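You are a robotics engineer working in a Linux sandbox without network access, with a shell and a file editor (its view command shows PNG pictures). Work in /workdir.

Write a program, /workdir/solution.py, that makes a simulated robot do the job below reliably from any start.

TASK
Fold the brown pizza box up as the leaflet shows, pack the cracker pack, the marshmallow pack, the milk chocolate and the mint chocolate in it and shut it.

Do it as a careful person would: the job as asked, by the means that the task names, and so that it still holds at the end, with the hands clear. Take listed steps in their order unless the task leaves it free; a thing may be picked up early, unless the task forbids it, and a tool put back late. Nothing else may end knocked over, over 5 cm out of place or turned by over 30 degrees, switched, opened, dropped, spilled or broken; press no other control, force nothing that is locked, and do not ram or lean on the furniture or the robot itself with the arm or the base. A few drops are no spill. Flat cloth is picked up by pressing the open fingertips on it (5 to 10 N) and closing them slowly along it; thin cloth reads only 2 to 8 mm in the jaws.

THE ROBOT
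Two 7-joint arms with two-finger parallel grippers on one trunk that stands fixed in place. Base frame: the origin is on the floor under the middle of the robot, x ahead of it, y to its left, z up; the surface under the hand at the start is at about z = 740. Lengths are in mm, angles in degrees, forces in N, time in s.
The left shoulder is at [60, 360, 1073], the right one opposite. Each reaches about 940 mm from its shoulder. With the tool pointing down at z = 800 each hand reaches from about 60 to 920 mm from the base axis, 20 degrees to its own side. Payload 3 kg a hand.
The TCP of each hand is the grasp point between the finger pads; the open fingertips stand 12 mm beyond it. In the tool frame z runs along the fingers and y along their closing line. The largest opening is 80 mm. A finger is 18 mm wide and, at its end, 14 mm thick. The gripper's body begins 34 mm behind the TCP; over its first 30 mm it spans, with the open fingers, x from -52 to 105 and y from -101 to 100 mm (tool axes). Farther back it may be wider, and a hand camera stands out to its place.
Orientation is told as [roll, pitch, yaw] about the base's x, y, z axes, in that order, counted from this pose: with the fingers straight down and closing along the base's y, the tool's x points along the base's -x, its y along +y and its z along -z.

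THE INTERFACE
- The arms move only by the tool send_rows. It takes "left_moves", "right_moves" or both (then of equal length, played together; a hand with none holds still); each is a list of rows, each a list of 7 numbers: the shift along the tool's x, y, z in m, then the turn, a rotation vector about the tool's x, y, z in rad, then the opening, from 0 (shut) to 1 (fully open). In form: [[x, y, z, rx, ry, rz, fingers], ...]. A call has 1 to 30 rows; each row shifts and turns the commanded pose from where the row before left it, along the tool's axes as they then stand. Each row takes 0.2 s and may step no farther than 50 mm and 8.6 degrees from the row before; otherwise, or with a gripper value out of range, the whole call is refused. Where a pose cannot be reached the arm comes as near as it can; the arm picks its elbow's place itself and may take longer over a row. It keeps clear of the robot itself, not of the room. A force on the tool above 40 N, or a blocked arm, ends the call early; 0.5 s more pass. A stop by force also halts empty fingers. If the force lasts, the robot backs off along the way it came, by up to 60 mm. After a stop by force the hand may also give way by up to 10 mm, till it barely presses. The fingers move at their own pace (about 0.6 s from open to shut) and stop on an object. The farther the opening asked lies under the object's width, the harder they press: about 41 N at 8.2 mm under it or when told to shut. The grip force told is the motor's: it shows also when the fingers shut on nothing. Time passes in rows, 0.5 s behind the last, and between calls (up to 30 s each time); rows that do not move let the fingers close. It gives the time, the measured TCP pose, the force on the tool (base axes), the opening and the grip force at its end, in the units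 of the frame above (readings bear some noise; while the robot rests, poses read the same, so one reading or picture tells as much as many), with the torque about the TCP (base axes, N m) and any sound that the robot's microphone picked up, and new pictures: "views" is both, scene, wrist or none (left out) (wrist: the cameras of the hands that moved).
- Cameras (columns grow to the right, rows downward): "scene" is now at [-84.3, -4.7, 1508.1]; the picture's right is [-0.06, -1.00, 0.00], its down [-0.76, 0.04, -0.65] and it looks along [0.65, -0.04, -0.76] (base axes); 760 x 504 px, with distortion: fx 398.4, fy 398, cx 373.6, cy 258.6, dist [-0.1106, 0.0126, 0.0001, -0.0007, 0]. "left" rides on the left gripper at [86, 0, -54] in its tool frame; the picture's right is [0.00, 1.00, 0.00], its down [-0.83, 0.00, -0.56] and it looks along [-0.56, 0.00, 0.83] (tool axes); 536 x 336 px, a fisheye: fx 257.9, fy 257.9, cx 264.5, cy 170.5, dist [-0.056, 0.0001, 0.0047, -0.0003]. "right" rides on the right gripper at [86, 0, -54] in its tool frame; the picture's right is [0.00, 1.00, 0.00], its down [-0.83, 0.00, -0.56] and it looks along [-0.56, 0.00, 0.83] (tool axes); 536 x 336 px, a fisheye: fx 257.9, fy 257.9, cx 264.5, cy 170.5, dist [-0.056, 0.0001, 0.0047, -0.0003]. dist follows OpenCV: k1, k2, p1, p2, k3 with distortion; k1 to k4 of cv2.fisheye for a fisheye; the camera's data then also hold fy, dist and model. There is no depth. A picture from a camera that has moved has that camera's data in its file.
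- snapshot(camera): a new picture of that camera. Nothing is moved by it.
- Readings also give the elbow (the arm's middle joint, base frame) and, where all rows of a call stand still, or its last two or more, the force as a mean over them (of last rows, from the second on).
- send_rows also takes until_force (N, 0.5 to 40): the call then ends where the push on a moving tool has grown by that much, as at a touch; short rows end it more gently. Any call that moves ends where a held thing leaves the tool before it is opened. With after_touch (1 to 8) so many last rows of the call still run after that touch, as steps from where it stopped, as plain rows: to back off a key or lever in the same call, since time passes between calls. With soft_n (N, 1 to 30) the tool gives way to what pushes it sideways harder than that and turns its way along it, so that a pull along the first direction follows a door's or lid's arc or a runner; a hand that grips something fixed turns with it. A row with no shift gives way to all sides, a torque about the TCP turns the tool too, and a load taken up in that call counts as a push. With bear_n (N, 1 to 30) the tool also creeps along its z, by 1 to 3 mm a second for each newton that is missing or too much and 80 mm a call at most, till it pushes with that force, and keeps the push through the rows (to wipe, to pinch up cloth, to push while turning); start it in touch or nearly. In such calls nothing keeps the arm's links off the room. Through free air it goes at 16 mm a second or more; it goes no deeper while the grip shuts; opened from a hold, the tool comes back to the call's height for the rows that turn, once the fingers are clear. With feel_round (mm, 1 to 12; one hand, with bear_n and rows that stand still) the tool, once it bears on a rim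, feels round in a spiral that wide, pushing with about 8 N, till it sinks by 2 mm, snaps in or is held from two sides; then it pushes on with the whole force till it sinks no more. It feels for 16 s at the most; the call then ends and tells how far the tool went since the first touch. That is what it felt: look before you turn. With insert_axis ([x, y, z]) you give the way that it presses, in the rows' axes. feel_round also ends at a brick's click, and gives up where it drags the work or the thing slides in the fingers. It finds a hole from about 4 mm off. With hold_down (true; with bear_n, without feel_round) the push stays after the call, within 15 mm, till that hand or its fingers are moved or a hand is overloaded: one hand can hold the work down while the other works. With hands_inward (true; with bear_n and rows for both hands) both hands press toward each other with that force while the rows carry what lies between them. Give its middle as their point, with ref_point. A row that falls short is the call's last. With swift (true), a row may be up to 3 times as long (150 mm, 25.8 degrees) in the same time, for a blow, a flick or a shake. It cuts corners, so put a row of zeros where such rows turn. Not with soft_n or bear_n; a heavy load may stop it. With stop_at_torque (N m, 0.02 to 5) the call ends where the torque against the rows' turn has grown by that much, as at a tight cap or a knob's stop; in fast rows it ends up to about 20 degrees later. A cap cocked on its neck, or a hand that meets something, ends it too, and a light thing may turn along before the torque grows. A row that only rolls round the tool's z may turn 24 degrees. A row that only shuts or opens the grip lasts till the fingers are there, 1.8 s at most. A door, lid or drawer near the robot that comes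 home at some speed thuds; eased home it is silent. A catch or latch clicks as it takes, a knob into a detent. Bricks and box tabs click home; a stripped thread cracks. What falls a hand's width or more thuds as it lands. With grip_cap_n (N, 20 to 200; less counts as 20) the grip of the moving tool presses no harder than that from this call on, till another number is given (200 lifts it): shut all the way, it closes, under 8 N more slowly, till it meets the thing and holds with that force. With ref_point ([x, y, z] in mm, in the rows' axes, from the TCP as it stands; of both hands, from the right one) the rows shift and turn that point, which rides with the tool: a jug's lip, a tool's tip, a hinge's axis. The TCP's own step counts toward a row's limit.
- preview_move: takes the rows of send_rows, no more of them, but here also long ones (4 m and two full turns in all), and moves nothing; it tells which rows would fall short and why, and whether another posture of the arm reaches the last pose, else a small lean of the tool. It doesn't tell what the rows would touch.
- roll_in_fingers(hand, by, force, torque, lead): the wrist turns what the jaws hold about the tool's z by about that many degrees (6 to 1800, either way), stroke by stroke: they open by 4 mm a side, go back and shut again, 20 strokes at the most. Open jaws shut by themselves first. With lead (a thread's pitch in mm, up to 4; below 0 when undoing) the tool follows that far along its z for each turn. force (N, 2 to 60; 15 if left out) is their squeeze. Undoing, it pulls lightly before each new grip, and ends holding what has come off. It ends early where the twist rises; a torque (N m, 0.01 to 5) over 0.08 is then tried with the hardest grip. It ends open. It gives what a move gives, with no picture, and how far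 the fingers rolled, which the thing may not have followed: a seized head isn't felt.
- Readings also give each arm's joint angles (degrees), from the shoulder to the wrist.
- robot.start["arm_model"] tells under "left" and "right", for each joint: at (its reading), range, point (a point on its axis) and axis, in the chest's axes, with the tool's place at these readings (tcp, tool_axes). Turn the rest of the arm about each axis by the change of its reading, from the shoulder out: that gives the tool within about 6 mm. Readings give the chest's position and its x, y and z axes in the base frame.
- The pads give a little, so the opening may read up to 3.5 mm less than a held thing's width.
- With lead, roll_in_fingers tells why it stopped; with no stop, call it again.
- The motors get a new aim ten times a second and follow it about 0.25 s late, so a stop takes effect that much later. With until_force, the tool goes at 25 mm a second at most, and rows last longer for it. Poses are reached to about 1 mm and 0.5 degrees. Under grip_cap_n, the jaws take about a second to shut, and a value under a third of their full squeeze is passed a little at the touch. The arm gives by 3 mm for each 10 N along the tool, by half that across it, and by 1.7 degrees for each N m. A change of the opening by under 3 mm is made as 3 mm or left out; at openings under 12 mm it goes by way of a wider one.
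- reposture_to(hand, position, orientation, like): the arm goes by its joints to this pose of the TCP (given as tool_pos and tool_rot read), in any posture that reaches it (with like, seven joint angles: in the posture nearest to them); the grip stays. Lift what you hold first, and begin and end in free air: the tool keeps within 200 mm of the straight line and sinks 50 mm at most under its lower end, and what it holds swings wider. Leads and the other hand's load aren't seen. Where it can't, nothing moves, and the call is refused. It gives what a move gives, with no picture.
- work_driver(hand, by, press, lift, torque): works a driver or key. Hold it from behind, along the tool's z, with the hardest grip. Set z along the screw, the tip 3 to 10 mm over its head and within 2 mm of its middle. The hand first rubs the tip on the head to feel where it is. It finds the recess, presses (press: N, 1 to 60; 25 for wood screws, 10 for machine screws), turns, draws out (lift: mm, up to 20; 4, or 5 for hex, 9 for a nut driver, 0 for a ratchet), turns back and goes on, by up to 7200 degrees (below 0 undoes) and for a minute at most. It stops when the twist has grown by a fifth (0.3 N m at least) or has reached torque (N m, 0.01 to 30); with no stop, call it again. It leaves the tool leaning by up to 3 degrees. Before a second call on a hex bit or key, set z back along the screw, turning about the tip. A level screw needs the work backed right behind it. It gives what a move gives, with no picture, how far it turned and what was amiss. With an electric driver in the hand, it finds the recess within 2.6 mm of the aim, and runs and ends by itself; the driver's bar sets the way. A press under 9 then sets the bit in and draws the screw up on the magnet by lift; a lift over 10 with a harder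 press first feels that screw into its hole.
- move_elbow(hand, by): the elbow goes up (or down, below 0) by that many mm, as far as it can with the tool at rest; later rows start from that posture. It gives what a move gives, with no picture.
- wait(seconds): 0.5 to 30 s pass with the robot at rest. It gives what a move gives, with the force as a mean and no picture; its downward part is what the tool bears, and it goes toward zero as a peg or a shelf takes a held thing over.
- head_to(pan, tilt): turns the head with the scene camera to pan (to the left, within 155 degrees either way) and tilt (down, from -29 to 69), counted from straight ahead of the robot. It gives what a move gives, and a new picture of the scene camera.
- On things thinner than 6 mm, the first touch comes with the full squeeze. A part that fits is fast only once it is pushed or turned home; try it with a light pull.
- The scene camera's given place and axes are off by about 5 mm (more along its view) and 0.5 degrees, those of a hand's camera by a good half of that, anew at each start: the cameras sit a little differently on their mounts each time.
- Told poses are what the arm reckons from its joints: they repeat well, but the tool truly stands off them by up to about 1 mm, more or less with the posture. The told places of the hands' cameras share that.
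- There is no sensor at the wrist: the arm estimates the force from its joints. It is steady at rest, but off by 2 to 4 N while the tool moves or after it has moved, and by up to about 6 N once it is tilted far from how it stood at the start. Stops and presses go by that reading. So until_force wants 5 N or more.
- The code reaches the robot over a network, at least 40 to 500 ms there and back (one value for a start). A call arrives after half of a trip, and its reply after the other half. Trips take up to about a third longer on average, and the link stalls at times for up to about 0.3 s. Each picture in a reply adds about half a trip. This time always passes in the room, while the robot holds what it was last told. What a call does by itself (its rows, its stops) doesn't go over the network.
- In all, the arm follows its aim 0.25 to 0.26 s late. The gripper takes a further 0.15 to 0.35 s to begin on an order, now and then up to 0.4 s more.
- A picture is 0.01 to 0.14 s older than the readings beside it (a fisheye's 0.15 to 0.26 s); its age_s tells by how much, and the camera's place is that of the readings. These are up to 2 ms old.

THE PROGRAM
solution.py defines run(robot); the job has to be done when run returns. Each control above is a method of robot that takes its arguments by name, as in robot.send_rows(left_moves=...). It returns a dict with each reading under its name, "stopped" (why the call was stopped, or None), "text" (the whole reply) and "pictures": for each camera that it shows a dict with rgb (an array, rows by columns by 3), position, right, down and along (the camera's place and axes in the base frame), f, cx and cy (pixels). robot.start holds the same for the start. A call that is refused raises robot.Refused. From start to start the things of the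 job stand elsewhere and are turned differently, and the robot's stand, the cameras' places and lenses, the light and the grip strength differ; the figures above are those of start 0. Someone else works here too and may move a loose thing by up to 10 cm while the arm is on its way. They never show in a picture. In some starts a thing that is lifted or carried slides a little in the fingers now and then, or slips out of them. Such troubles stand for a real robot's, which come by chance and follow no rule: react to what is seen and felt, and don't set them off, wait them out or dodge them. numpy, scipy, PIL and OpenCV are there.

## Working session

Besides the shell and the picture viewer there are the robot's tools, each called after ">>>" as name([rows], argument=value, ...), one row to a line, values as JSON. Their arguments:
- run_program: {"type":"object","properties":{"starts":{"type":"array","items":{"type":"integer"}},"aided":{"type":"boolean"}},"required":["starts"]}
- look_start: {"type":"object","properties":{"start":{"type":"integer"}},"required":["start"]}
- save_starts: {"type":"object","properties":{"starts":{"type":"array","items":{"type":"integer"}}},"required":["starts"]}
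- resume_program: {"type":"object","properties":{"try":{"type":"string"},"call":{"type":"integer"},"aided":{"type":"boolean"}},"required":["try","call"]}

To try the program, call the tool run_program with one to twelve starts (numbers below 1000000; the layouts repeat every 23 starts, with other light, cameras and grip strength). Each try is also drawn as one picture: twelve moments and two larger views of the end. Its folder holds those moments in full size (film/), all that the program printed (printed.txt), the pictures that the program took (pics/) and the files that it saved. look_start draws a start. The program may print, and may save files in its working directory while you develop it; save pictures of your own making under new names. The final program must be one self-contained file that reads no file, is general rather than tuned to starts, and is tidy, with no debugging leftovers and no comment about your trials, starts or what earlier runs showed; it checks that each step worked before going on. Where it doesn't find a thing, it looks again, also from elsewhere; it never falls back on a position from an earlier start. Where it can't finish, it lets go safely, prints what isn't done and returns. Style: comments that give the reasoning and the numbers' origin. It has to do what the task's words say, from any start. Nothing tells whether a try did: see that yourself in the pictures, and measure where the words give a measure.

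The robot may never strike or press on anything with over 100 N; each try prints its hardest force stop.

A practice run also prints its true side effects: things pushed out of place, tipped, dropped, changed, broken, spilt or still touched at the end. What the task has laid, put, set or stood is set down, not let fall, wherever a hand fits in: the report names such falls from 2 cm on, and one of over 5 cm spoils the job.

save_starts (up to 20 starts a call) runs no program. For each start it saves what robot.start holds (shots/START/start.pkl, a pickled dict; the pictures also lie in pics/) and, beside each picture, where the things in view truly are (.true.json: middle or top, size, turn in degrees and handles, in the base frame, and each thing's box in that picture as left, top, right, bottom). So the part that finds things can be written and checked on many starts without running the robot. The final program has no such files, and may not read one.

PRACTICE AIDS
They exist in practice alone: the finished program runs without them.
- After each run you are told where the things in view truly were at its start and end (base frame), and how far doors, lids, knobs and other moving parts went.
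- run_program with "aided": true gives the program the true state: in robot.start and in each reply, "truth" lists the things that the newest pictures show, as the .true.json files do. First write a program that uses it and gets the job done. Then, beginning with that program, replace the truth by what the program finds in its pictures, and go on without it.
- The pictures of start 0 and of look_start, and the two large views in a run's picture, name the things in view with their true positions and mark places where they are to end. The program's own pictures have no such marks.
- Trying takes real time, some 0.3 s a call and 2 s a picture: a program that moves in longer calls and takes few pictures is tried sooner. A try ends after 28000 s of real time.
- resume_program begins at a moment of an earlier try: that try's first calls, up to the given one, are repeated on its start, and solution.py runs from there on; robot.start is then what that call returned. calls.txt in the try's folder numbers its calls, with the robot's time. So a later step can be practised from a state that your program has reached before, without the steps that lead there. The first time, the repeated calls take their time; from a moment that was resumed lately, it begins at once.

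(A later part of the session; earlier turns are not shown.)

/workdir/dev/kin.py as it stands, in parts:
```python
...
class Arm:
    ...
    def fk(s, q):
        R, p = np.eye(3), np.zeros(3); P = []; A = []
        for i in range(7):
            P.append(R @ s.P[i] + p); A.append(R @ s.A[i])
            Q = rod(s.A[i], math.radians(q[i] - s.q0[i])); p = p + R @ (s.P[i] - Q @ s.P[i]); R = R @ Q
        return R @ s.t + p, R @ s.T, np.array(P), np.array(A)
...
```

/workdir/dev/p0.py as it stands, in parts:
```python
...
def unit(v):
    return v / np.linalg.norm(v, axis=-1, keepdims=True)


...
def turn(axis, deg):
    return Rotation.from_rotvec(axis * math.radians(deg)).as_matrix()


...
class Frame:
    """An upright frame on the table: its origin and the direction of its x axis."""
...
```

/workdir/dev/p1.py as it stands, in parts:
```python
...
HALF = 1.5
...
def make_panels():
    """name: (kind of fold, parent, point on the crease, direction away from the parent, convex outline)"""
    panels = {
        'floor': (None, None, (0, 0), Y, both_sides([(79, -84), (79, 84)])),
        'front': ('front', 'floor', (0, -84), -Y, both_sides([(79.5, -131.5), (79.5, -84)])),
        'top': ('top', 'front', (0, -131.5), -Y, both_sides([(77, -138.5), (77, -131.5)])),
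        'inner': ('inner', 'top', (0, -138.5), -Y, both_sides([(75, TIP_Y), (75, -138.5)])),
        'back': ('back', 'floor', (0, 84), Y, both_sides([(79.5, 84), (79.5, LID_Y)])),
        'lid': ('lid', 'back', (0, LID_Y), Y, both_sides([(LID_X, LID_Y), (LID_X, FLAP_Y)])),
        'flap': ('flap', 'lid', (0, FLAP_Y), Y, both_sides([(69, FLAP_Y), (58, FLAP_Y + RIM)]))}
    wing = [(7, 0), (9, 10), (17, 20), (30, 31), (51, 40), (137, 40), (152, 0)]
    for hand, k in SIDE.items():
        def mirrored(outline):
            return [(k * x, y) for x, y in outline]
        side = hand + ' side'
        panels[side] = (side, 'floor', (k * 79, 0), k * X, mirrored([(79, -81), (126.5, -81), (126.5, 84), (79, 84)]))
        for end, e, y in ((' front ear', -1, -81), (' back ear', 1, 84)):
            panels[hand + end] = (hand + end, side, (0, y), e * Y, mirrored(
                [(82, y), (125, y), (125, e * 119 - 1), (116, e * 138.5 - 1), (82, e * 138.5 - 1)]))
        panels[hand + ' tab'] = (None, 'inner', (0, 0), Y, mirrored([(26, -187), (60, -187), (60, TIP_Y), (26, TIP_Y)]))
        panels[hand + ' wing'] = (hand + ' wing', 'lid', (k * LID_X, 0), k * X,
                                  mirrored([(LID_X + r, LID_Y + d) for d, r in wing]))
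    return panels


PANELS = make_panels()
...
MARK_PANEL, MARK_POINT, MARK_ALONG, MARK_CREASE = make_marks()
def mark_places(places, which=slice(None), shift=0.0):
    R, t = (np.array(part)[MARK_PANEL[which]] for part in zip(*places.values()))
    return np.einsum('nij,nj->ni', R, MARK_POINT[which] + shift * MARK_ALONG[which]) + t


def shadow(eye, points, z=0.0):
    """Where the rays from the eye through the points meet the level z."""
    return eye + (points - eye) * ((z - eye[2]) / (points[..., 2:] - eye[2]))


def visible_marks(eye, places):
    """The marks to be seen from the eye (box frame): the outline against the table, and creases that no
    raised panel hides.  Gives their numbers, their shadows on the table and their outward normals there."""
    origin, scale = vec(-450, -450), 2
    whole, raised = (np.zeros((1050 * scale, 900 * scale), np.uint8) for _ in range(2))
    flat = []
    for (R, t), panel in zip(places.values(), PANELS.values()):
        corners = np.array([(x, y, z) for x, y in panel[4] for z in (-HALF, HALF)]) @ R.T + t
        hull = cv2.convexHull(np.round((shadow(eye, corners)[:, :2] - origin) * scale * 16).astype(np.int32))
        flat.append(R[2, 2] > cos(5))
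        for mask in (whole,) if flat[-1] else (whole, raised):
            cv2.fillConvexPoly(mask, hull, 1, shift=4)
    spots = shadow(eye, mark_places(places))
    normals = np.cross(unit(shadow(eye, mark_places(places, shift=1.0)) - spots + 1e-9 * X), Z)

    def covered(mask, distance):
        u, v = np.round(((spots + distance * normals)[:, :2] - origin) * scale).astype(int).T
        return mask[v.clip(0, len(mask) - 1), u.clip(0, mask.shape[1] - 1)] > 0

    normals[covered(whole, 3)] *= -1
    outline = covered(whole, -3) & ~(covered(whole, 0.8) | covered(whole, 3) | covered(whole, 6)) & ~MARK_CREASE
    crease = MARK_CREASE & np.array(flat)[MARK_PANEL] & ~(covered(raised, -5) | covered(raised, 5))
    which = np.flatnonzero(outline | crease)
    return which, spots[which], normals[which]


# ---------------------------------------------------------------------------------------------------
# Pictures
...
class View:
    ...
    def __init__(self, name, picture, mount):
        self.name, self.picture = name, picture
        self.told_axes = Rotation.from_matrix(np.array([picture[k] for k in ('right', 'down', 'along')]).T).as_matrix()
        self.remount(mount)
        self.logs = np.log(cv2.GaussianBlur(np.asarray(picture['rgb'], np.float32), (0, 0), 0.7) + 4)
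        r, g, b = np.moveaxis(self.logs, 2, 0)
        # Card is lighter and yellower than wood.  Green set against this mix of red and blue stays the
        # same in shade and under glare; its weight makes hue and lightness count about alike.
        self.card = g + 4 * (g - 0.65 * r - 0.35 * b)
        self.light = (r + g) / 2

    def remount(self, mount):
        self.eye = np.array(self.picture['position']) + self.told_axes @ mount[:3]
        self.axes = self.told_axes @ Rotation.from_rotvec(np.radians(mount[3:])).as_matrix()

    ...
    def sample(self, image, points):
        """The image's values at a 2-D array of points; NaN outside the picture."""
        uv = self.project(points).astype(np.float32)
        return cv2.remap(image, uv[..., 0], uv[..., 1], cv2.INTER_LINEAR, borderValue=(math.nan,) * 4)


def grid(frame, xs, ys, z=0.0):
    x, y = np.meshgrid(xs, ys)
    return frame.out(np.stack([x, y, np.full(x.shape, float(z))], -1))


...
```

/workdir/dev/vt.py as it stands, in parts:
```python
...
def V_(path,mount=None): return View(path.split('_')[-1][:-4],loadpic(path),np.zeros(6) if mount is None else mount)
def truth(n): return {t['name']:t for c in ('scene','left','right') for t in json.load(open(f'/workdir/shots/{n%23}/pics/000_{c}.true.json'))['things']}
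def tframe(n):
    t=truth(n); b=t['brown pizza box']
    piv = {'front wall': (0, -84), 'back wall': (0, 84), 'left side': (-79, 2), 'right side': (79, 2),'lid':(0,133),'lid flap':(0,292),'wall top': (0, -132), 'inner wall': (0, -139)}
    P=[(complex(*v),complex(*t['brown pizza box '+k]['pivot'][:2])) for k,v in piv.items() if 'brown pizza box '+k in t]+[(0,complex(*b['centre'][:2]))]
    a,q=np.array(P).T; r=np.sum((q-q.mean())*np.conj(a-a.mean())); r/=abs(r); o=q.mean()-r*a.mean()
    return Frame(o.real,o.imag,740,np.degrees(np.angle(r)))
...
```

View /tmp/a.png

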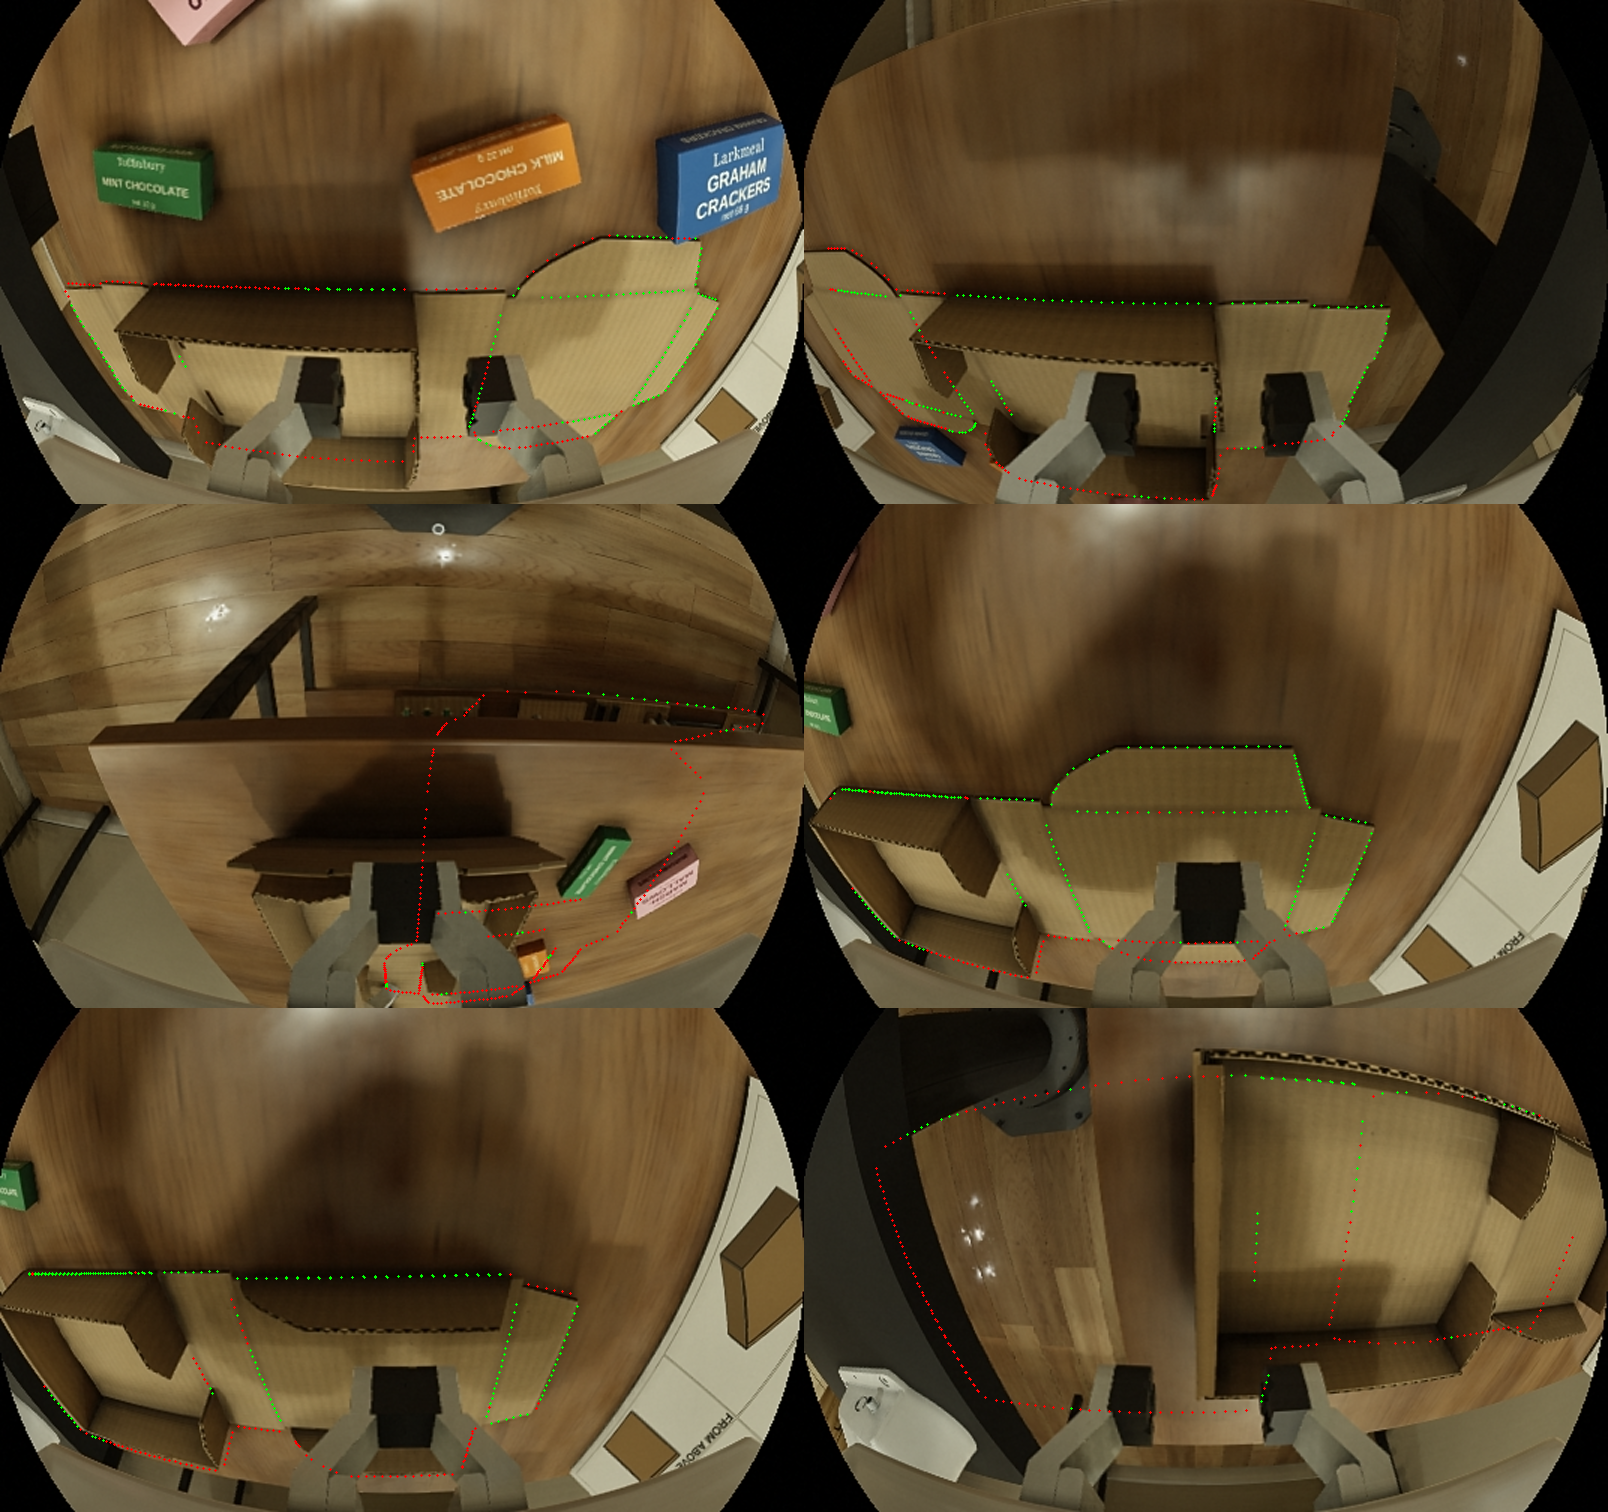

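```bash
cd /workdir; python3 - <<'E'
s=open('dev/p1.py').read()
a=s.index('def visible_marks'); b=s.index('# ----',a)
s=s[:a]+'''def visible_marks(eye, places):
    """The marks to be seen from the eye (box frame).  Card that lies flat is bright and raised card is dark,
    so these are the rim of the flat card that is not hidden, and the creases in it.  Gives their numbers,
    their shadows on the table and their outward normals there."""
    origin, scale = vec(-450, -450), 2
    lying, raised = (np.zeros((1050 * scale, 900 * scale), np.uint8) for _ in range(2))
    flat = np.array([R[2, 2] > cos(5) for R, _ in places.values()])
    for (R, t), panel, lies in zip(places.values(), PANELS.values(), flat):
        corners = np.array([(x, y, z) for x, y in panel[4] for z in (-HALF, HALF)]) @ R.T + t
        hull = cv2.convexHull(np.round((shadow(eye, corners)[:, :2] - origin) * scale * 16).astype(np.int32))
        cv2.fillConvexPoly(lying if lies else raised, hull, 1, shift=4)
    spots = shadow(eye, mark_places(places))
    normals = np.cross(unit(shadow(eye, mark_places(places, shift=1.0)) - spots + 1e-9 * X), Z)

    def bright(distance):
        u, v = np.round(((spots + distance * normals)[:, :2] - origin) * scale).astype(int).T
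        u, v = u.clip(0, lying.shape[1] - 1), v.clip(0, lying.shape[0] - 1)
        return lying[v, u] > raised[v, u]

    normals[bright(3)] *= -1
    rim = bright(-4) & bright(-1.2) & ~(bright(0.8) | bright(3) | bright(6)) & ~MARK_CREASE
    crease = MARK_CREASE & flat[MARK_PANEL] & bright(-5) & bright(0) & bright(5)
    which = np.flatnonzero(rim | crease)
    return which, spots[which], normals[which]


'''+s[b:]
s=s.replace('''        self.light = (r + g) / 2
''','''        self.light = (r + g) / 2
        # The hands, the leaflet and glare are far less brown than wood and card: they count as unseen.
        brown = cv2.GaussianBlur(r - b, (0, 0), 1.2)
        self.card[brown < np.percentile(brown, 75) - 0.5] = math.nan
''')
open('dev/p1.py','w').write(s)
E
python3 /tmp/t3.py; cat > /tmp/t4.py <<'E'
exec(open('/workdir/dev/vt.py').read())
for n in range(23):
    t=truth(n); o=[]
    for k in ('cracker pack','marshmallow pack','milk chocolate','mint chocolate'):
        c=t[k]['centre']; dl,dr=np.hypot(c[0]-60,c[1]-360),np.hypot(c[0]-60,c[1]+360)
        if dl>770: o.append(f"{k[:4]} {c[0]:.0f},{c[1]:.0f} y{t[k]['yaw']:.0f} L{dl:.0f} R{dr:.0f}")
    print(n,o)
E
python3 /tmp/t4.py
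```

```text
[-1.84  2.09  0.  ] [-1.04 -1.3   0.18] [-2.24 -1.13 -0.04] 0.55 0.56 [83, 80]
[ 90.58 -56.08   2.5 ] [ 92.57 -47.95   4.11] [ 92.56 -47.95   4.12] 0.09 0.09 [50]
[1.15 2.35 0.  ] [-1.51  1.03 -0.4 ] [-1.51  1.03 -0.4 ] 0.61 0.61 []
[1.15 2.35 0.  ] [-0.04 -0.48  0.74] [ 1.   -0.74  0.42] 0.6 0.59 [85, 90]
[-1.06 -6.88  0.  ] [  0.12 -10.6   -0.13] [  0.18 -10.64  -0.2 ] 0.55 0.55 [88, 118]
[-51.57 -83.57   2.5 ] [-58.96 -80.41   0.42] [-58.86 -80.4    0.38] 0.26 0.25 []
0 ['crac 808,79 y35 L799 R867']
1 ['crac 886,-49 y129 L922 R883', 'milk 793,-81 y-165 L855 R784']
2 ['crac 783,-79 y-4 L846 R776']
3 ['crac 835,-68 y160 L885 R828', 'mars 775,40 y-31 L783 R819']
4 ['crac 879,95 y36 L861 R937', 'mars 831,203 y-106 L787 R955', 'milk 864,-88 y52 L920 R849']
5 ['crac 870,-77 y175 L920 R858']
6 []
7 ['mars 813,-53 y-144 L859 R813']
8 ['mars 767,38 y145 L777 R811', 'mint 826,150 y108 L794 R920']
9 ['crac 915,-170 y-159 L1006 R876', 'mars 836,-78 y-6 L891 R826']
10 ['crac 822,71 y51 L815 R875']
11 ['crac 876,-17 y-52 L899 R885', 'milk 865,-150 y-175 L953 R832', 'mint 776,-96 y95 L849 R763']
12 ['crac 813,-21 y-138 L844 R826']
13 ['crac 821,-51 y-45 L865 R821']
14 ['crac 890,-42 y-56 L922 R889', 'mars 777,57 y53 L778 R829', 'milk 828,152 y162 L796 R923']
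15 ['crac 852,61 y169 L847 R897']
16 ['mars 882,154 y81 L847 R969']
17 []
18 ['crac 846,-132 y85 L927 R818', 'mars 788,68 y109 L784 R844']
19 ['crac 849,-59 y86 L893 R844', 'mars 901,101 y98 L880 R959', 'milk 773,40 y-148 L782 R818']
20 ['crac 881,86 y104 L866 R934', 'milk 775,-106 y131 L853 R759']
21 ['crac 923,-175 y149 L1015 R883', 'mars 798,60 y1 L797 R849', 'milk 748,-65 y-34 L809 R749']
22 ['crac 815,28 y-123 L825 R849']
```

View /tmp/a.png

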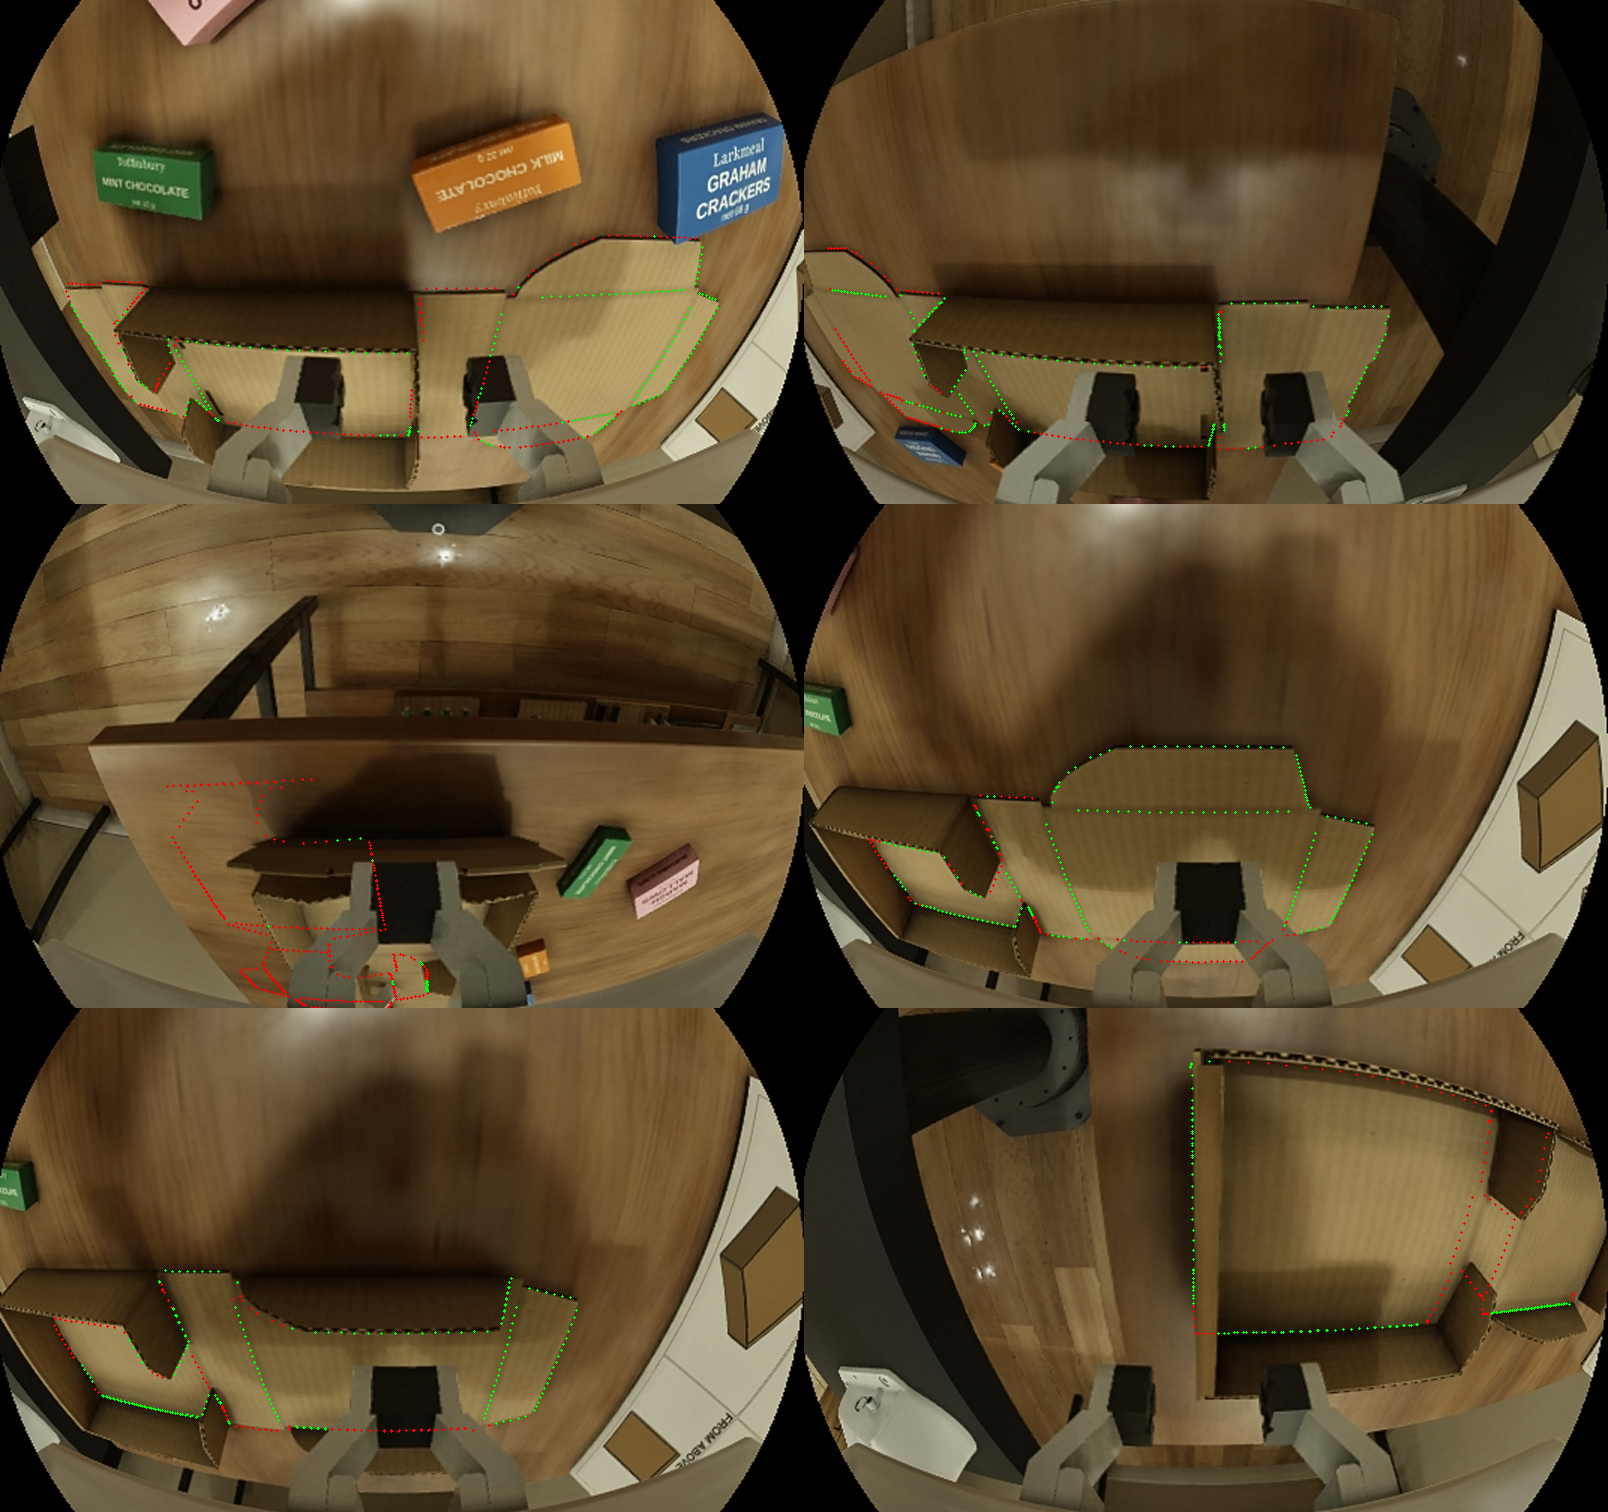

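```bash
cd /workdir
cat > /tmp/t4.py <<'E'
exec(open('/workdir/dev/vt.py').read())
import kin,itertools
A=kin.Arm('left'); t,T,P,AX=A.fk(A.q0); print(P[1],np.linalg.norm(P[3]-P[1]),np.linalg.norm(P[5]-P[3]),T.T@(P[5]-t),T.T@(P[6]-t),A.lim.tolist())
print([ (j4,round(np.linalg.norm(np.diff(A.fk([0,0,0,j4,0,60,0])[2][[1,5]],axis=0)))) for j4 in (6,20,27,40,50,60,174)])
PACKS = {'cracker pack': (105, 55, 22), 'marshmallow pack': (75, 52, 24), 'milk chocolate': (70, 30, 16), 'mint chocolate': (70, 30, 16)}
def stretch(h,p,z):
    d=p-210*z-vec(60,-SIDE[h]*360,1073); a=d@z; return np.hypot(a,np.linalg.norm(d-a*z)-88)
for n in range(23):
    t=truth(n); o=[]
    for k,(L,W,H) in PACKS.items():
        c=vec(*t[k]['centre'][:2],740); res={}
        for lam in (0,10,20):
            best=(999,)
            for h,sg,b,l in itertools.product(HANDS,(0,180),(0,15,30,45),(-lam,lam)):
                u=turn(Z,t[k]['yaw']+sg)@X; v=np.cross(Z,u); z=turn(u,l)@(u*sin(b)-Z*cos(b))
                p=c-u*(L/2-14)+Z*(3+9*sin(b)+(W/2+20)*sin(abs(l)))-12*z*Z
                best=min(best,(round(stretch(h,p,z)),h[0],b))
            res[lam]=best
        if res[0][0]>690: print(n,k[:4],res)
E
python3 /tmp/t4.py
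```

```text
[  60.   360.1 1072.8] 326.5975352019668 392.8054225694956 [  84.25   25.4  -206.92] [  -0.02   -0.02 -100.  ] [[-164.0, 164.0], [-99.0, 99.0], [-164.0, 164.0], [6.0, 174.0], [-164.0, 164.0], [-33.0, 179.0], [-209.0, 119.0]]
[(6, 708), (20, 718), (27, 719), (40, 715), (50, 705), (60, 690), (174, 213)]
1 crac {0: (718, 'l', 45), 10: (712, 'l', 45), 20: (708, 'l', 45)}
4 crac {0: (706, 'l', 45), 10: (688, 'l', 45), 20: (674, 'l', 45)}
4 mars {0: (706, 'l', 0), 10: (673, 'l', 0), 20: (645, 'l', 0)}
11 crac {0: (699, 'l', 45), 10: (692, 'l', 45), 20: (688, 'l', 45)}
14 crac {0: (724, 'l', 45), 10: (716, 'l', 45), 20: (711, 'l', 45)}
16 mars {0: (764, 'l', 15), 10: (732, 'l', 0), 20: (704, 'l', 0)}
18 crac {0: (704, 'r', 30), 10: (678, 'r', 30), 20: (656, 'r', 30)}
19 crac {0: (718, 'r', 45), 10: (696, 'r', 30), 20: (675, 'r', 30)}
19 mars {0: (755, 'l', 45), 10: (735, 'l', 30), 20: (714, 'l', 30)}
20 crac {0: (719, 'l', 45), 10: (700, 'l', 45), 20: (684, 'l', 45)}
21 crac {0: (705, 'r', 45), 10: (691, 'r', 45), 20: (682, 'r', 45)}
```

```bash
cd /workdir; sed -i "s/mirrored(\[(79, -81), (126.5, -81), (126.5, 84), (79, 84)\])/mirrored([(79, -81), (126.5, -81), (126.5, 81), (79, 81)])/; s/(' back ear', 1, 84)/(' back ear', 1, 81)/" dev/p1.py; cat > /tmp/t5.py <<'E'
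exec(open('/workdir/dev/vt.py').read())
import matplotlib; matplotlib.use('Agg'); import matplotlib.pyplot as plt
PACKS = {'cracker pack': (105, 55, 22), 'marshmallow pack': (75, 52, 24), 'milk chocolate': (70, 30, 16), 'mint chocolate': (70, 30, 16)}
fig,ax=plt.subplots(1,2,figsize=(15,7.5)); rng=np.random.default_rng(0)
for n in range(43):
  for cam in ('scene','left','right'):
    v=V_(f'/workdir/shots/{n}/pics/000_{cam}.png'); T=tframe(n); t=truth(n)
    s=v.sample(v.logs,grid(T,np.arange(-110,110,5),np.arange(-100,270,5),3)).reshape(-1,3); s=s[np.isfinite(s[:,0])]
    if len(s)<300: continue
    ref=np.median(s,0)
    def put(s,col,k):
        s=s.reshape(-1,3); s=s[np.isfinite(s[:,0])]
        if len(s)<5: return
        s=s[rng.integers(len(s),size=k)]-ref
        ax[0].plot(s[:,0]-s[:,1],s[:,1]-s[:,2],'.',ms=1.5,color=col); ax[1].plot((s[:,1]-s[:,2]),s[:,0],'.',ms=1.5,color=col)
    put(v.sample(v.logs,grid(Frame(0,0,740,0),np.arange(450,1000,7),np.arange(-200,350,7))),'gray',150)
    for (k,(L,W,H)),col in zip(PACKS.items(),('b','m','orange','g')):
        F=Frame(*t[k]['centre'][:2],740,t[k]['yaw'])
        if cam!='scene': put(v.sample(v.logs,grid(F,np.arange(-L/2+8,L/2-8,3),np.arange(-W/2+8,W/2-8,3),H)),col,20)
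for a in ax: a.grid()
plt.tight_layout(); plt.savefig('/tmp/a.png',dpi=90)
E
python3 /tmp/t5.py
```

```text
Traceback (most recent call last):
  File "/tmp/t5.py", line 2, in <module>
    import matplotlib; matplotlib.use('Agg'); import matplotlib.pyplot as plt
    ^^^^^^^^^^^^^^^^^
ModuleNotFoundError: No module named 'matplotlib'
```

View /tmp/a.png

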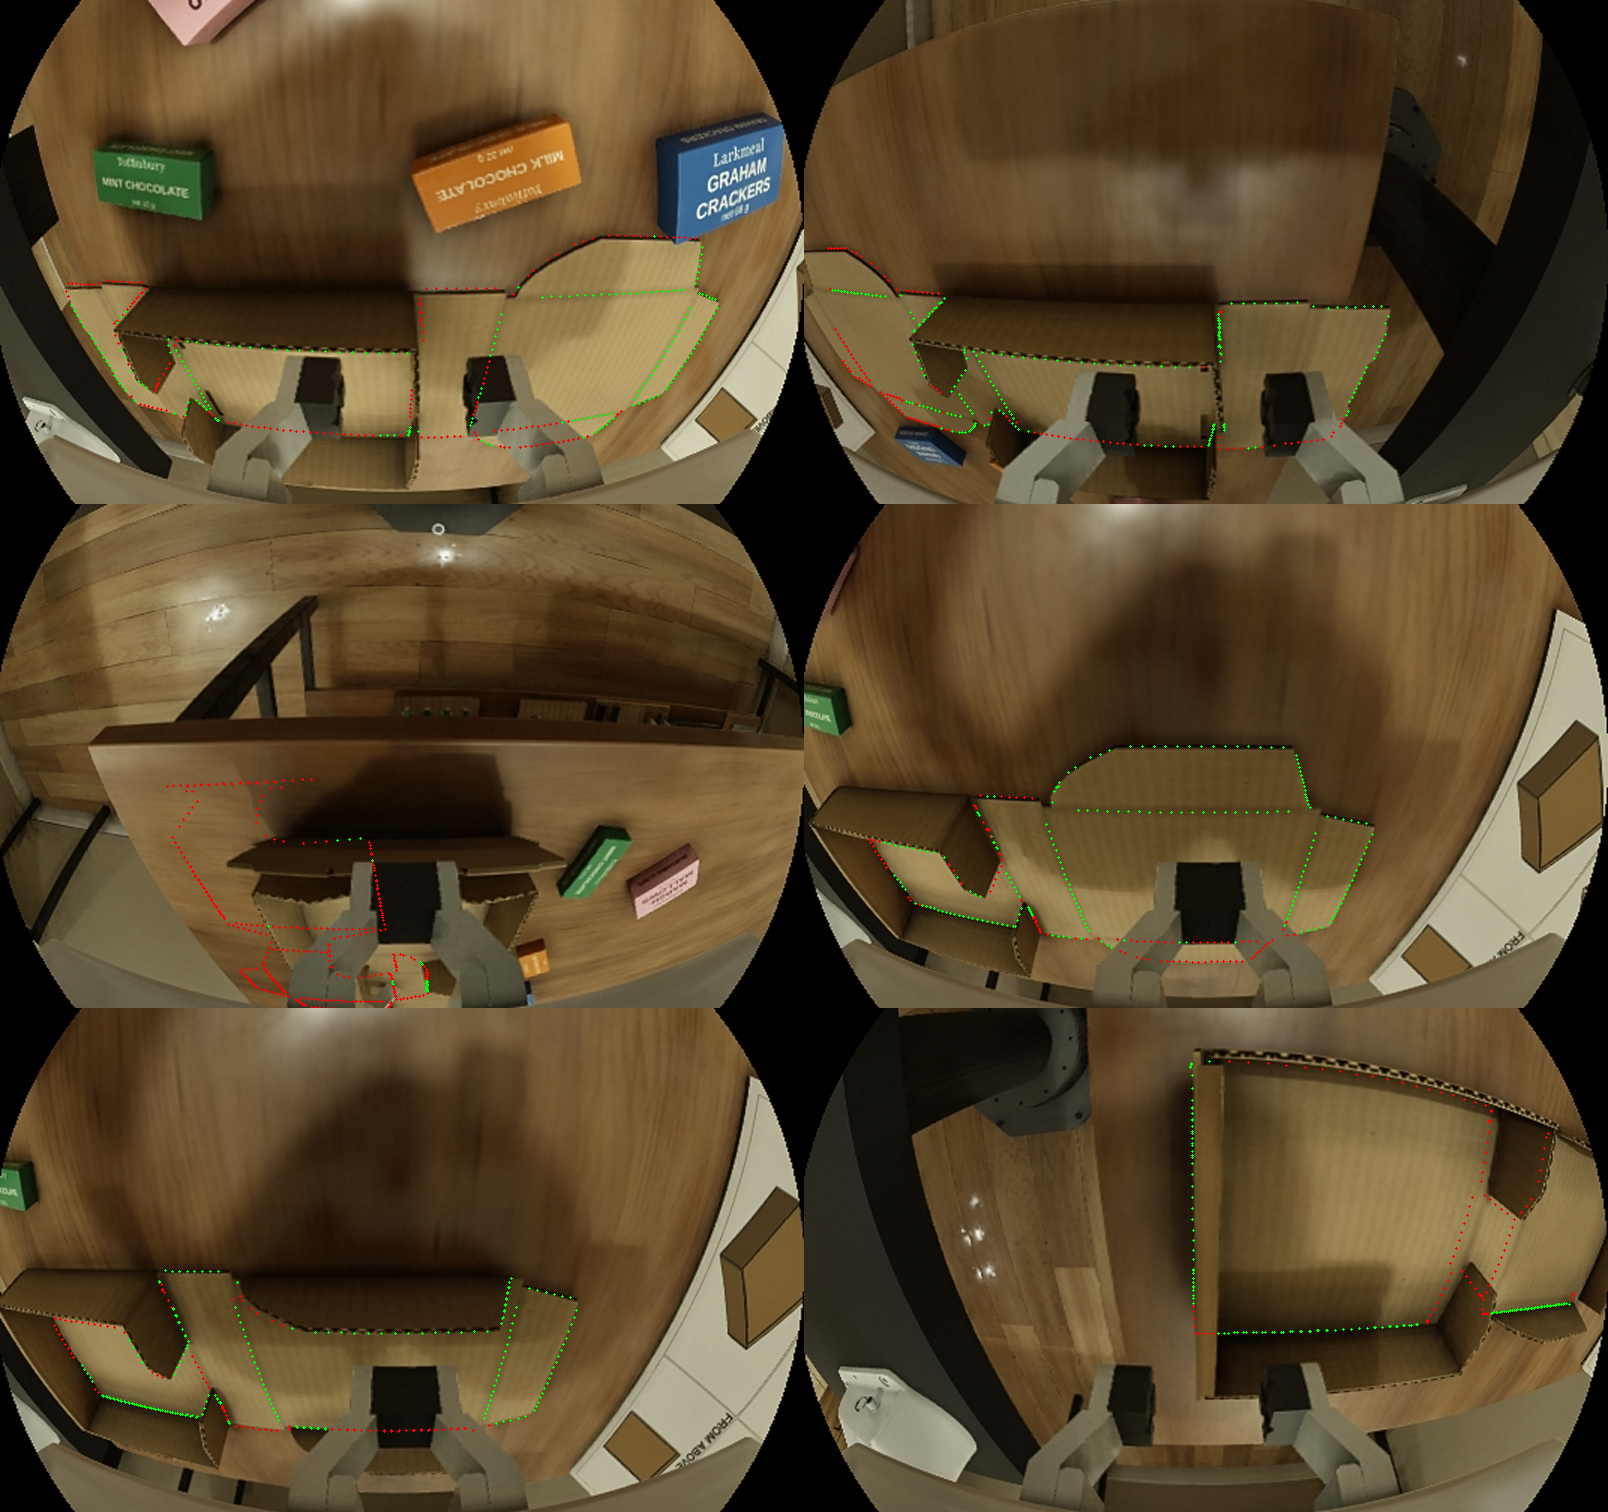

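```bash
cd /workdir; python3 - <<'E'
s=open('/tmp/t5.py').read()
s=s.replace("import matplotlib; matplotlib.use('Agg'); import matplotlib.pyplot as plt\n","")
s=s.replace("fig,ax=plt.subplots(1,2,figsize=(15,7.5));","im=np.full((600,1200,3),255,np.uint8); C={'gray':(150,150,150),'b':(255,0,0),'m':(255,0,255),'orange':(0,140,255),'g':(0,160,0)};")
s=s[:s.index("        ax[0]")]+"""        for r,g,b in s:
            cv2.circle(im,(int(400+(r-g)*250),int(300-(g-b)*200)),1,C[col],-1); cv2.circle(im,(int(900+(g-b)*200),int(200-r*200)),1,C[col],-1)
"""+s[s.index("    put(v.sample(v.logs,grid(Frame(0"):s.index("for a in ax")]+"""
for k in np.arange(-1.5,1.6,0.25):
    cv2.putText(im,'%.2f'%k,(2,int(300-k*200)),0,0.35,0); cv2.putText(im,'%.2f'%k,(600,int(200-k*200)),0,0.35,0); cv2.putText(im,'%.2f'%k,(int(900+k*200)-10,595),0,0.35,0)
    if k<0.8: cv2.putText(im,'%.2f'%k,(int(400+k*250)-10,595),0,0.35,0)
cv2.imwrite('/tmp/b.png',im)
"""
open('/tmp/t5.py','w').write(s)
E
python3 /tmp/t5.py && echo ok
```

```text
ok
```

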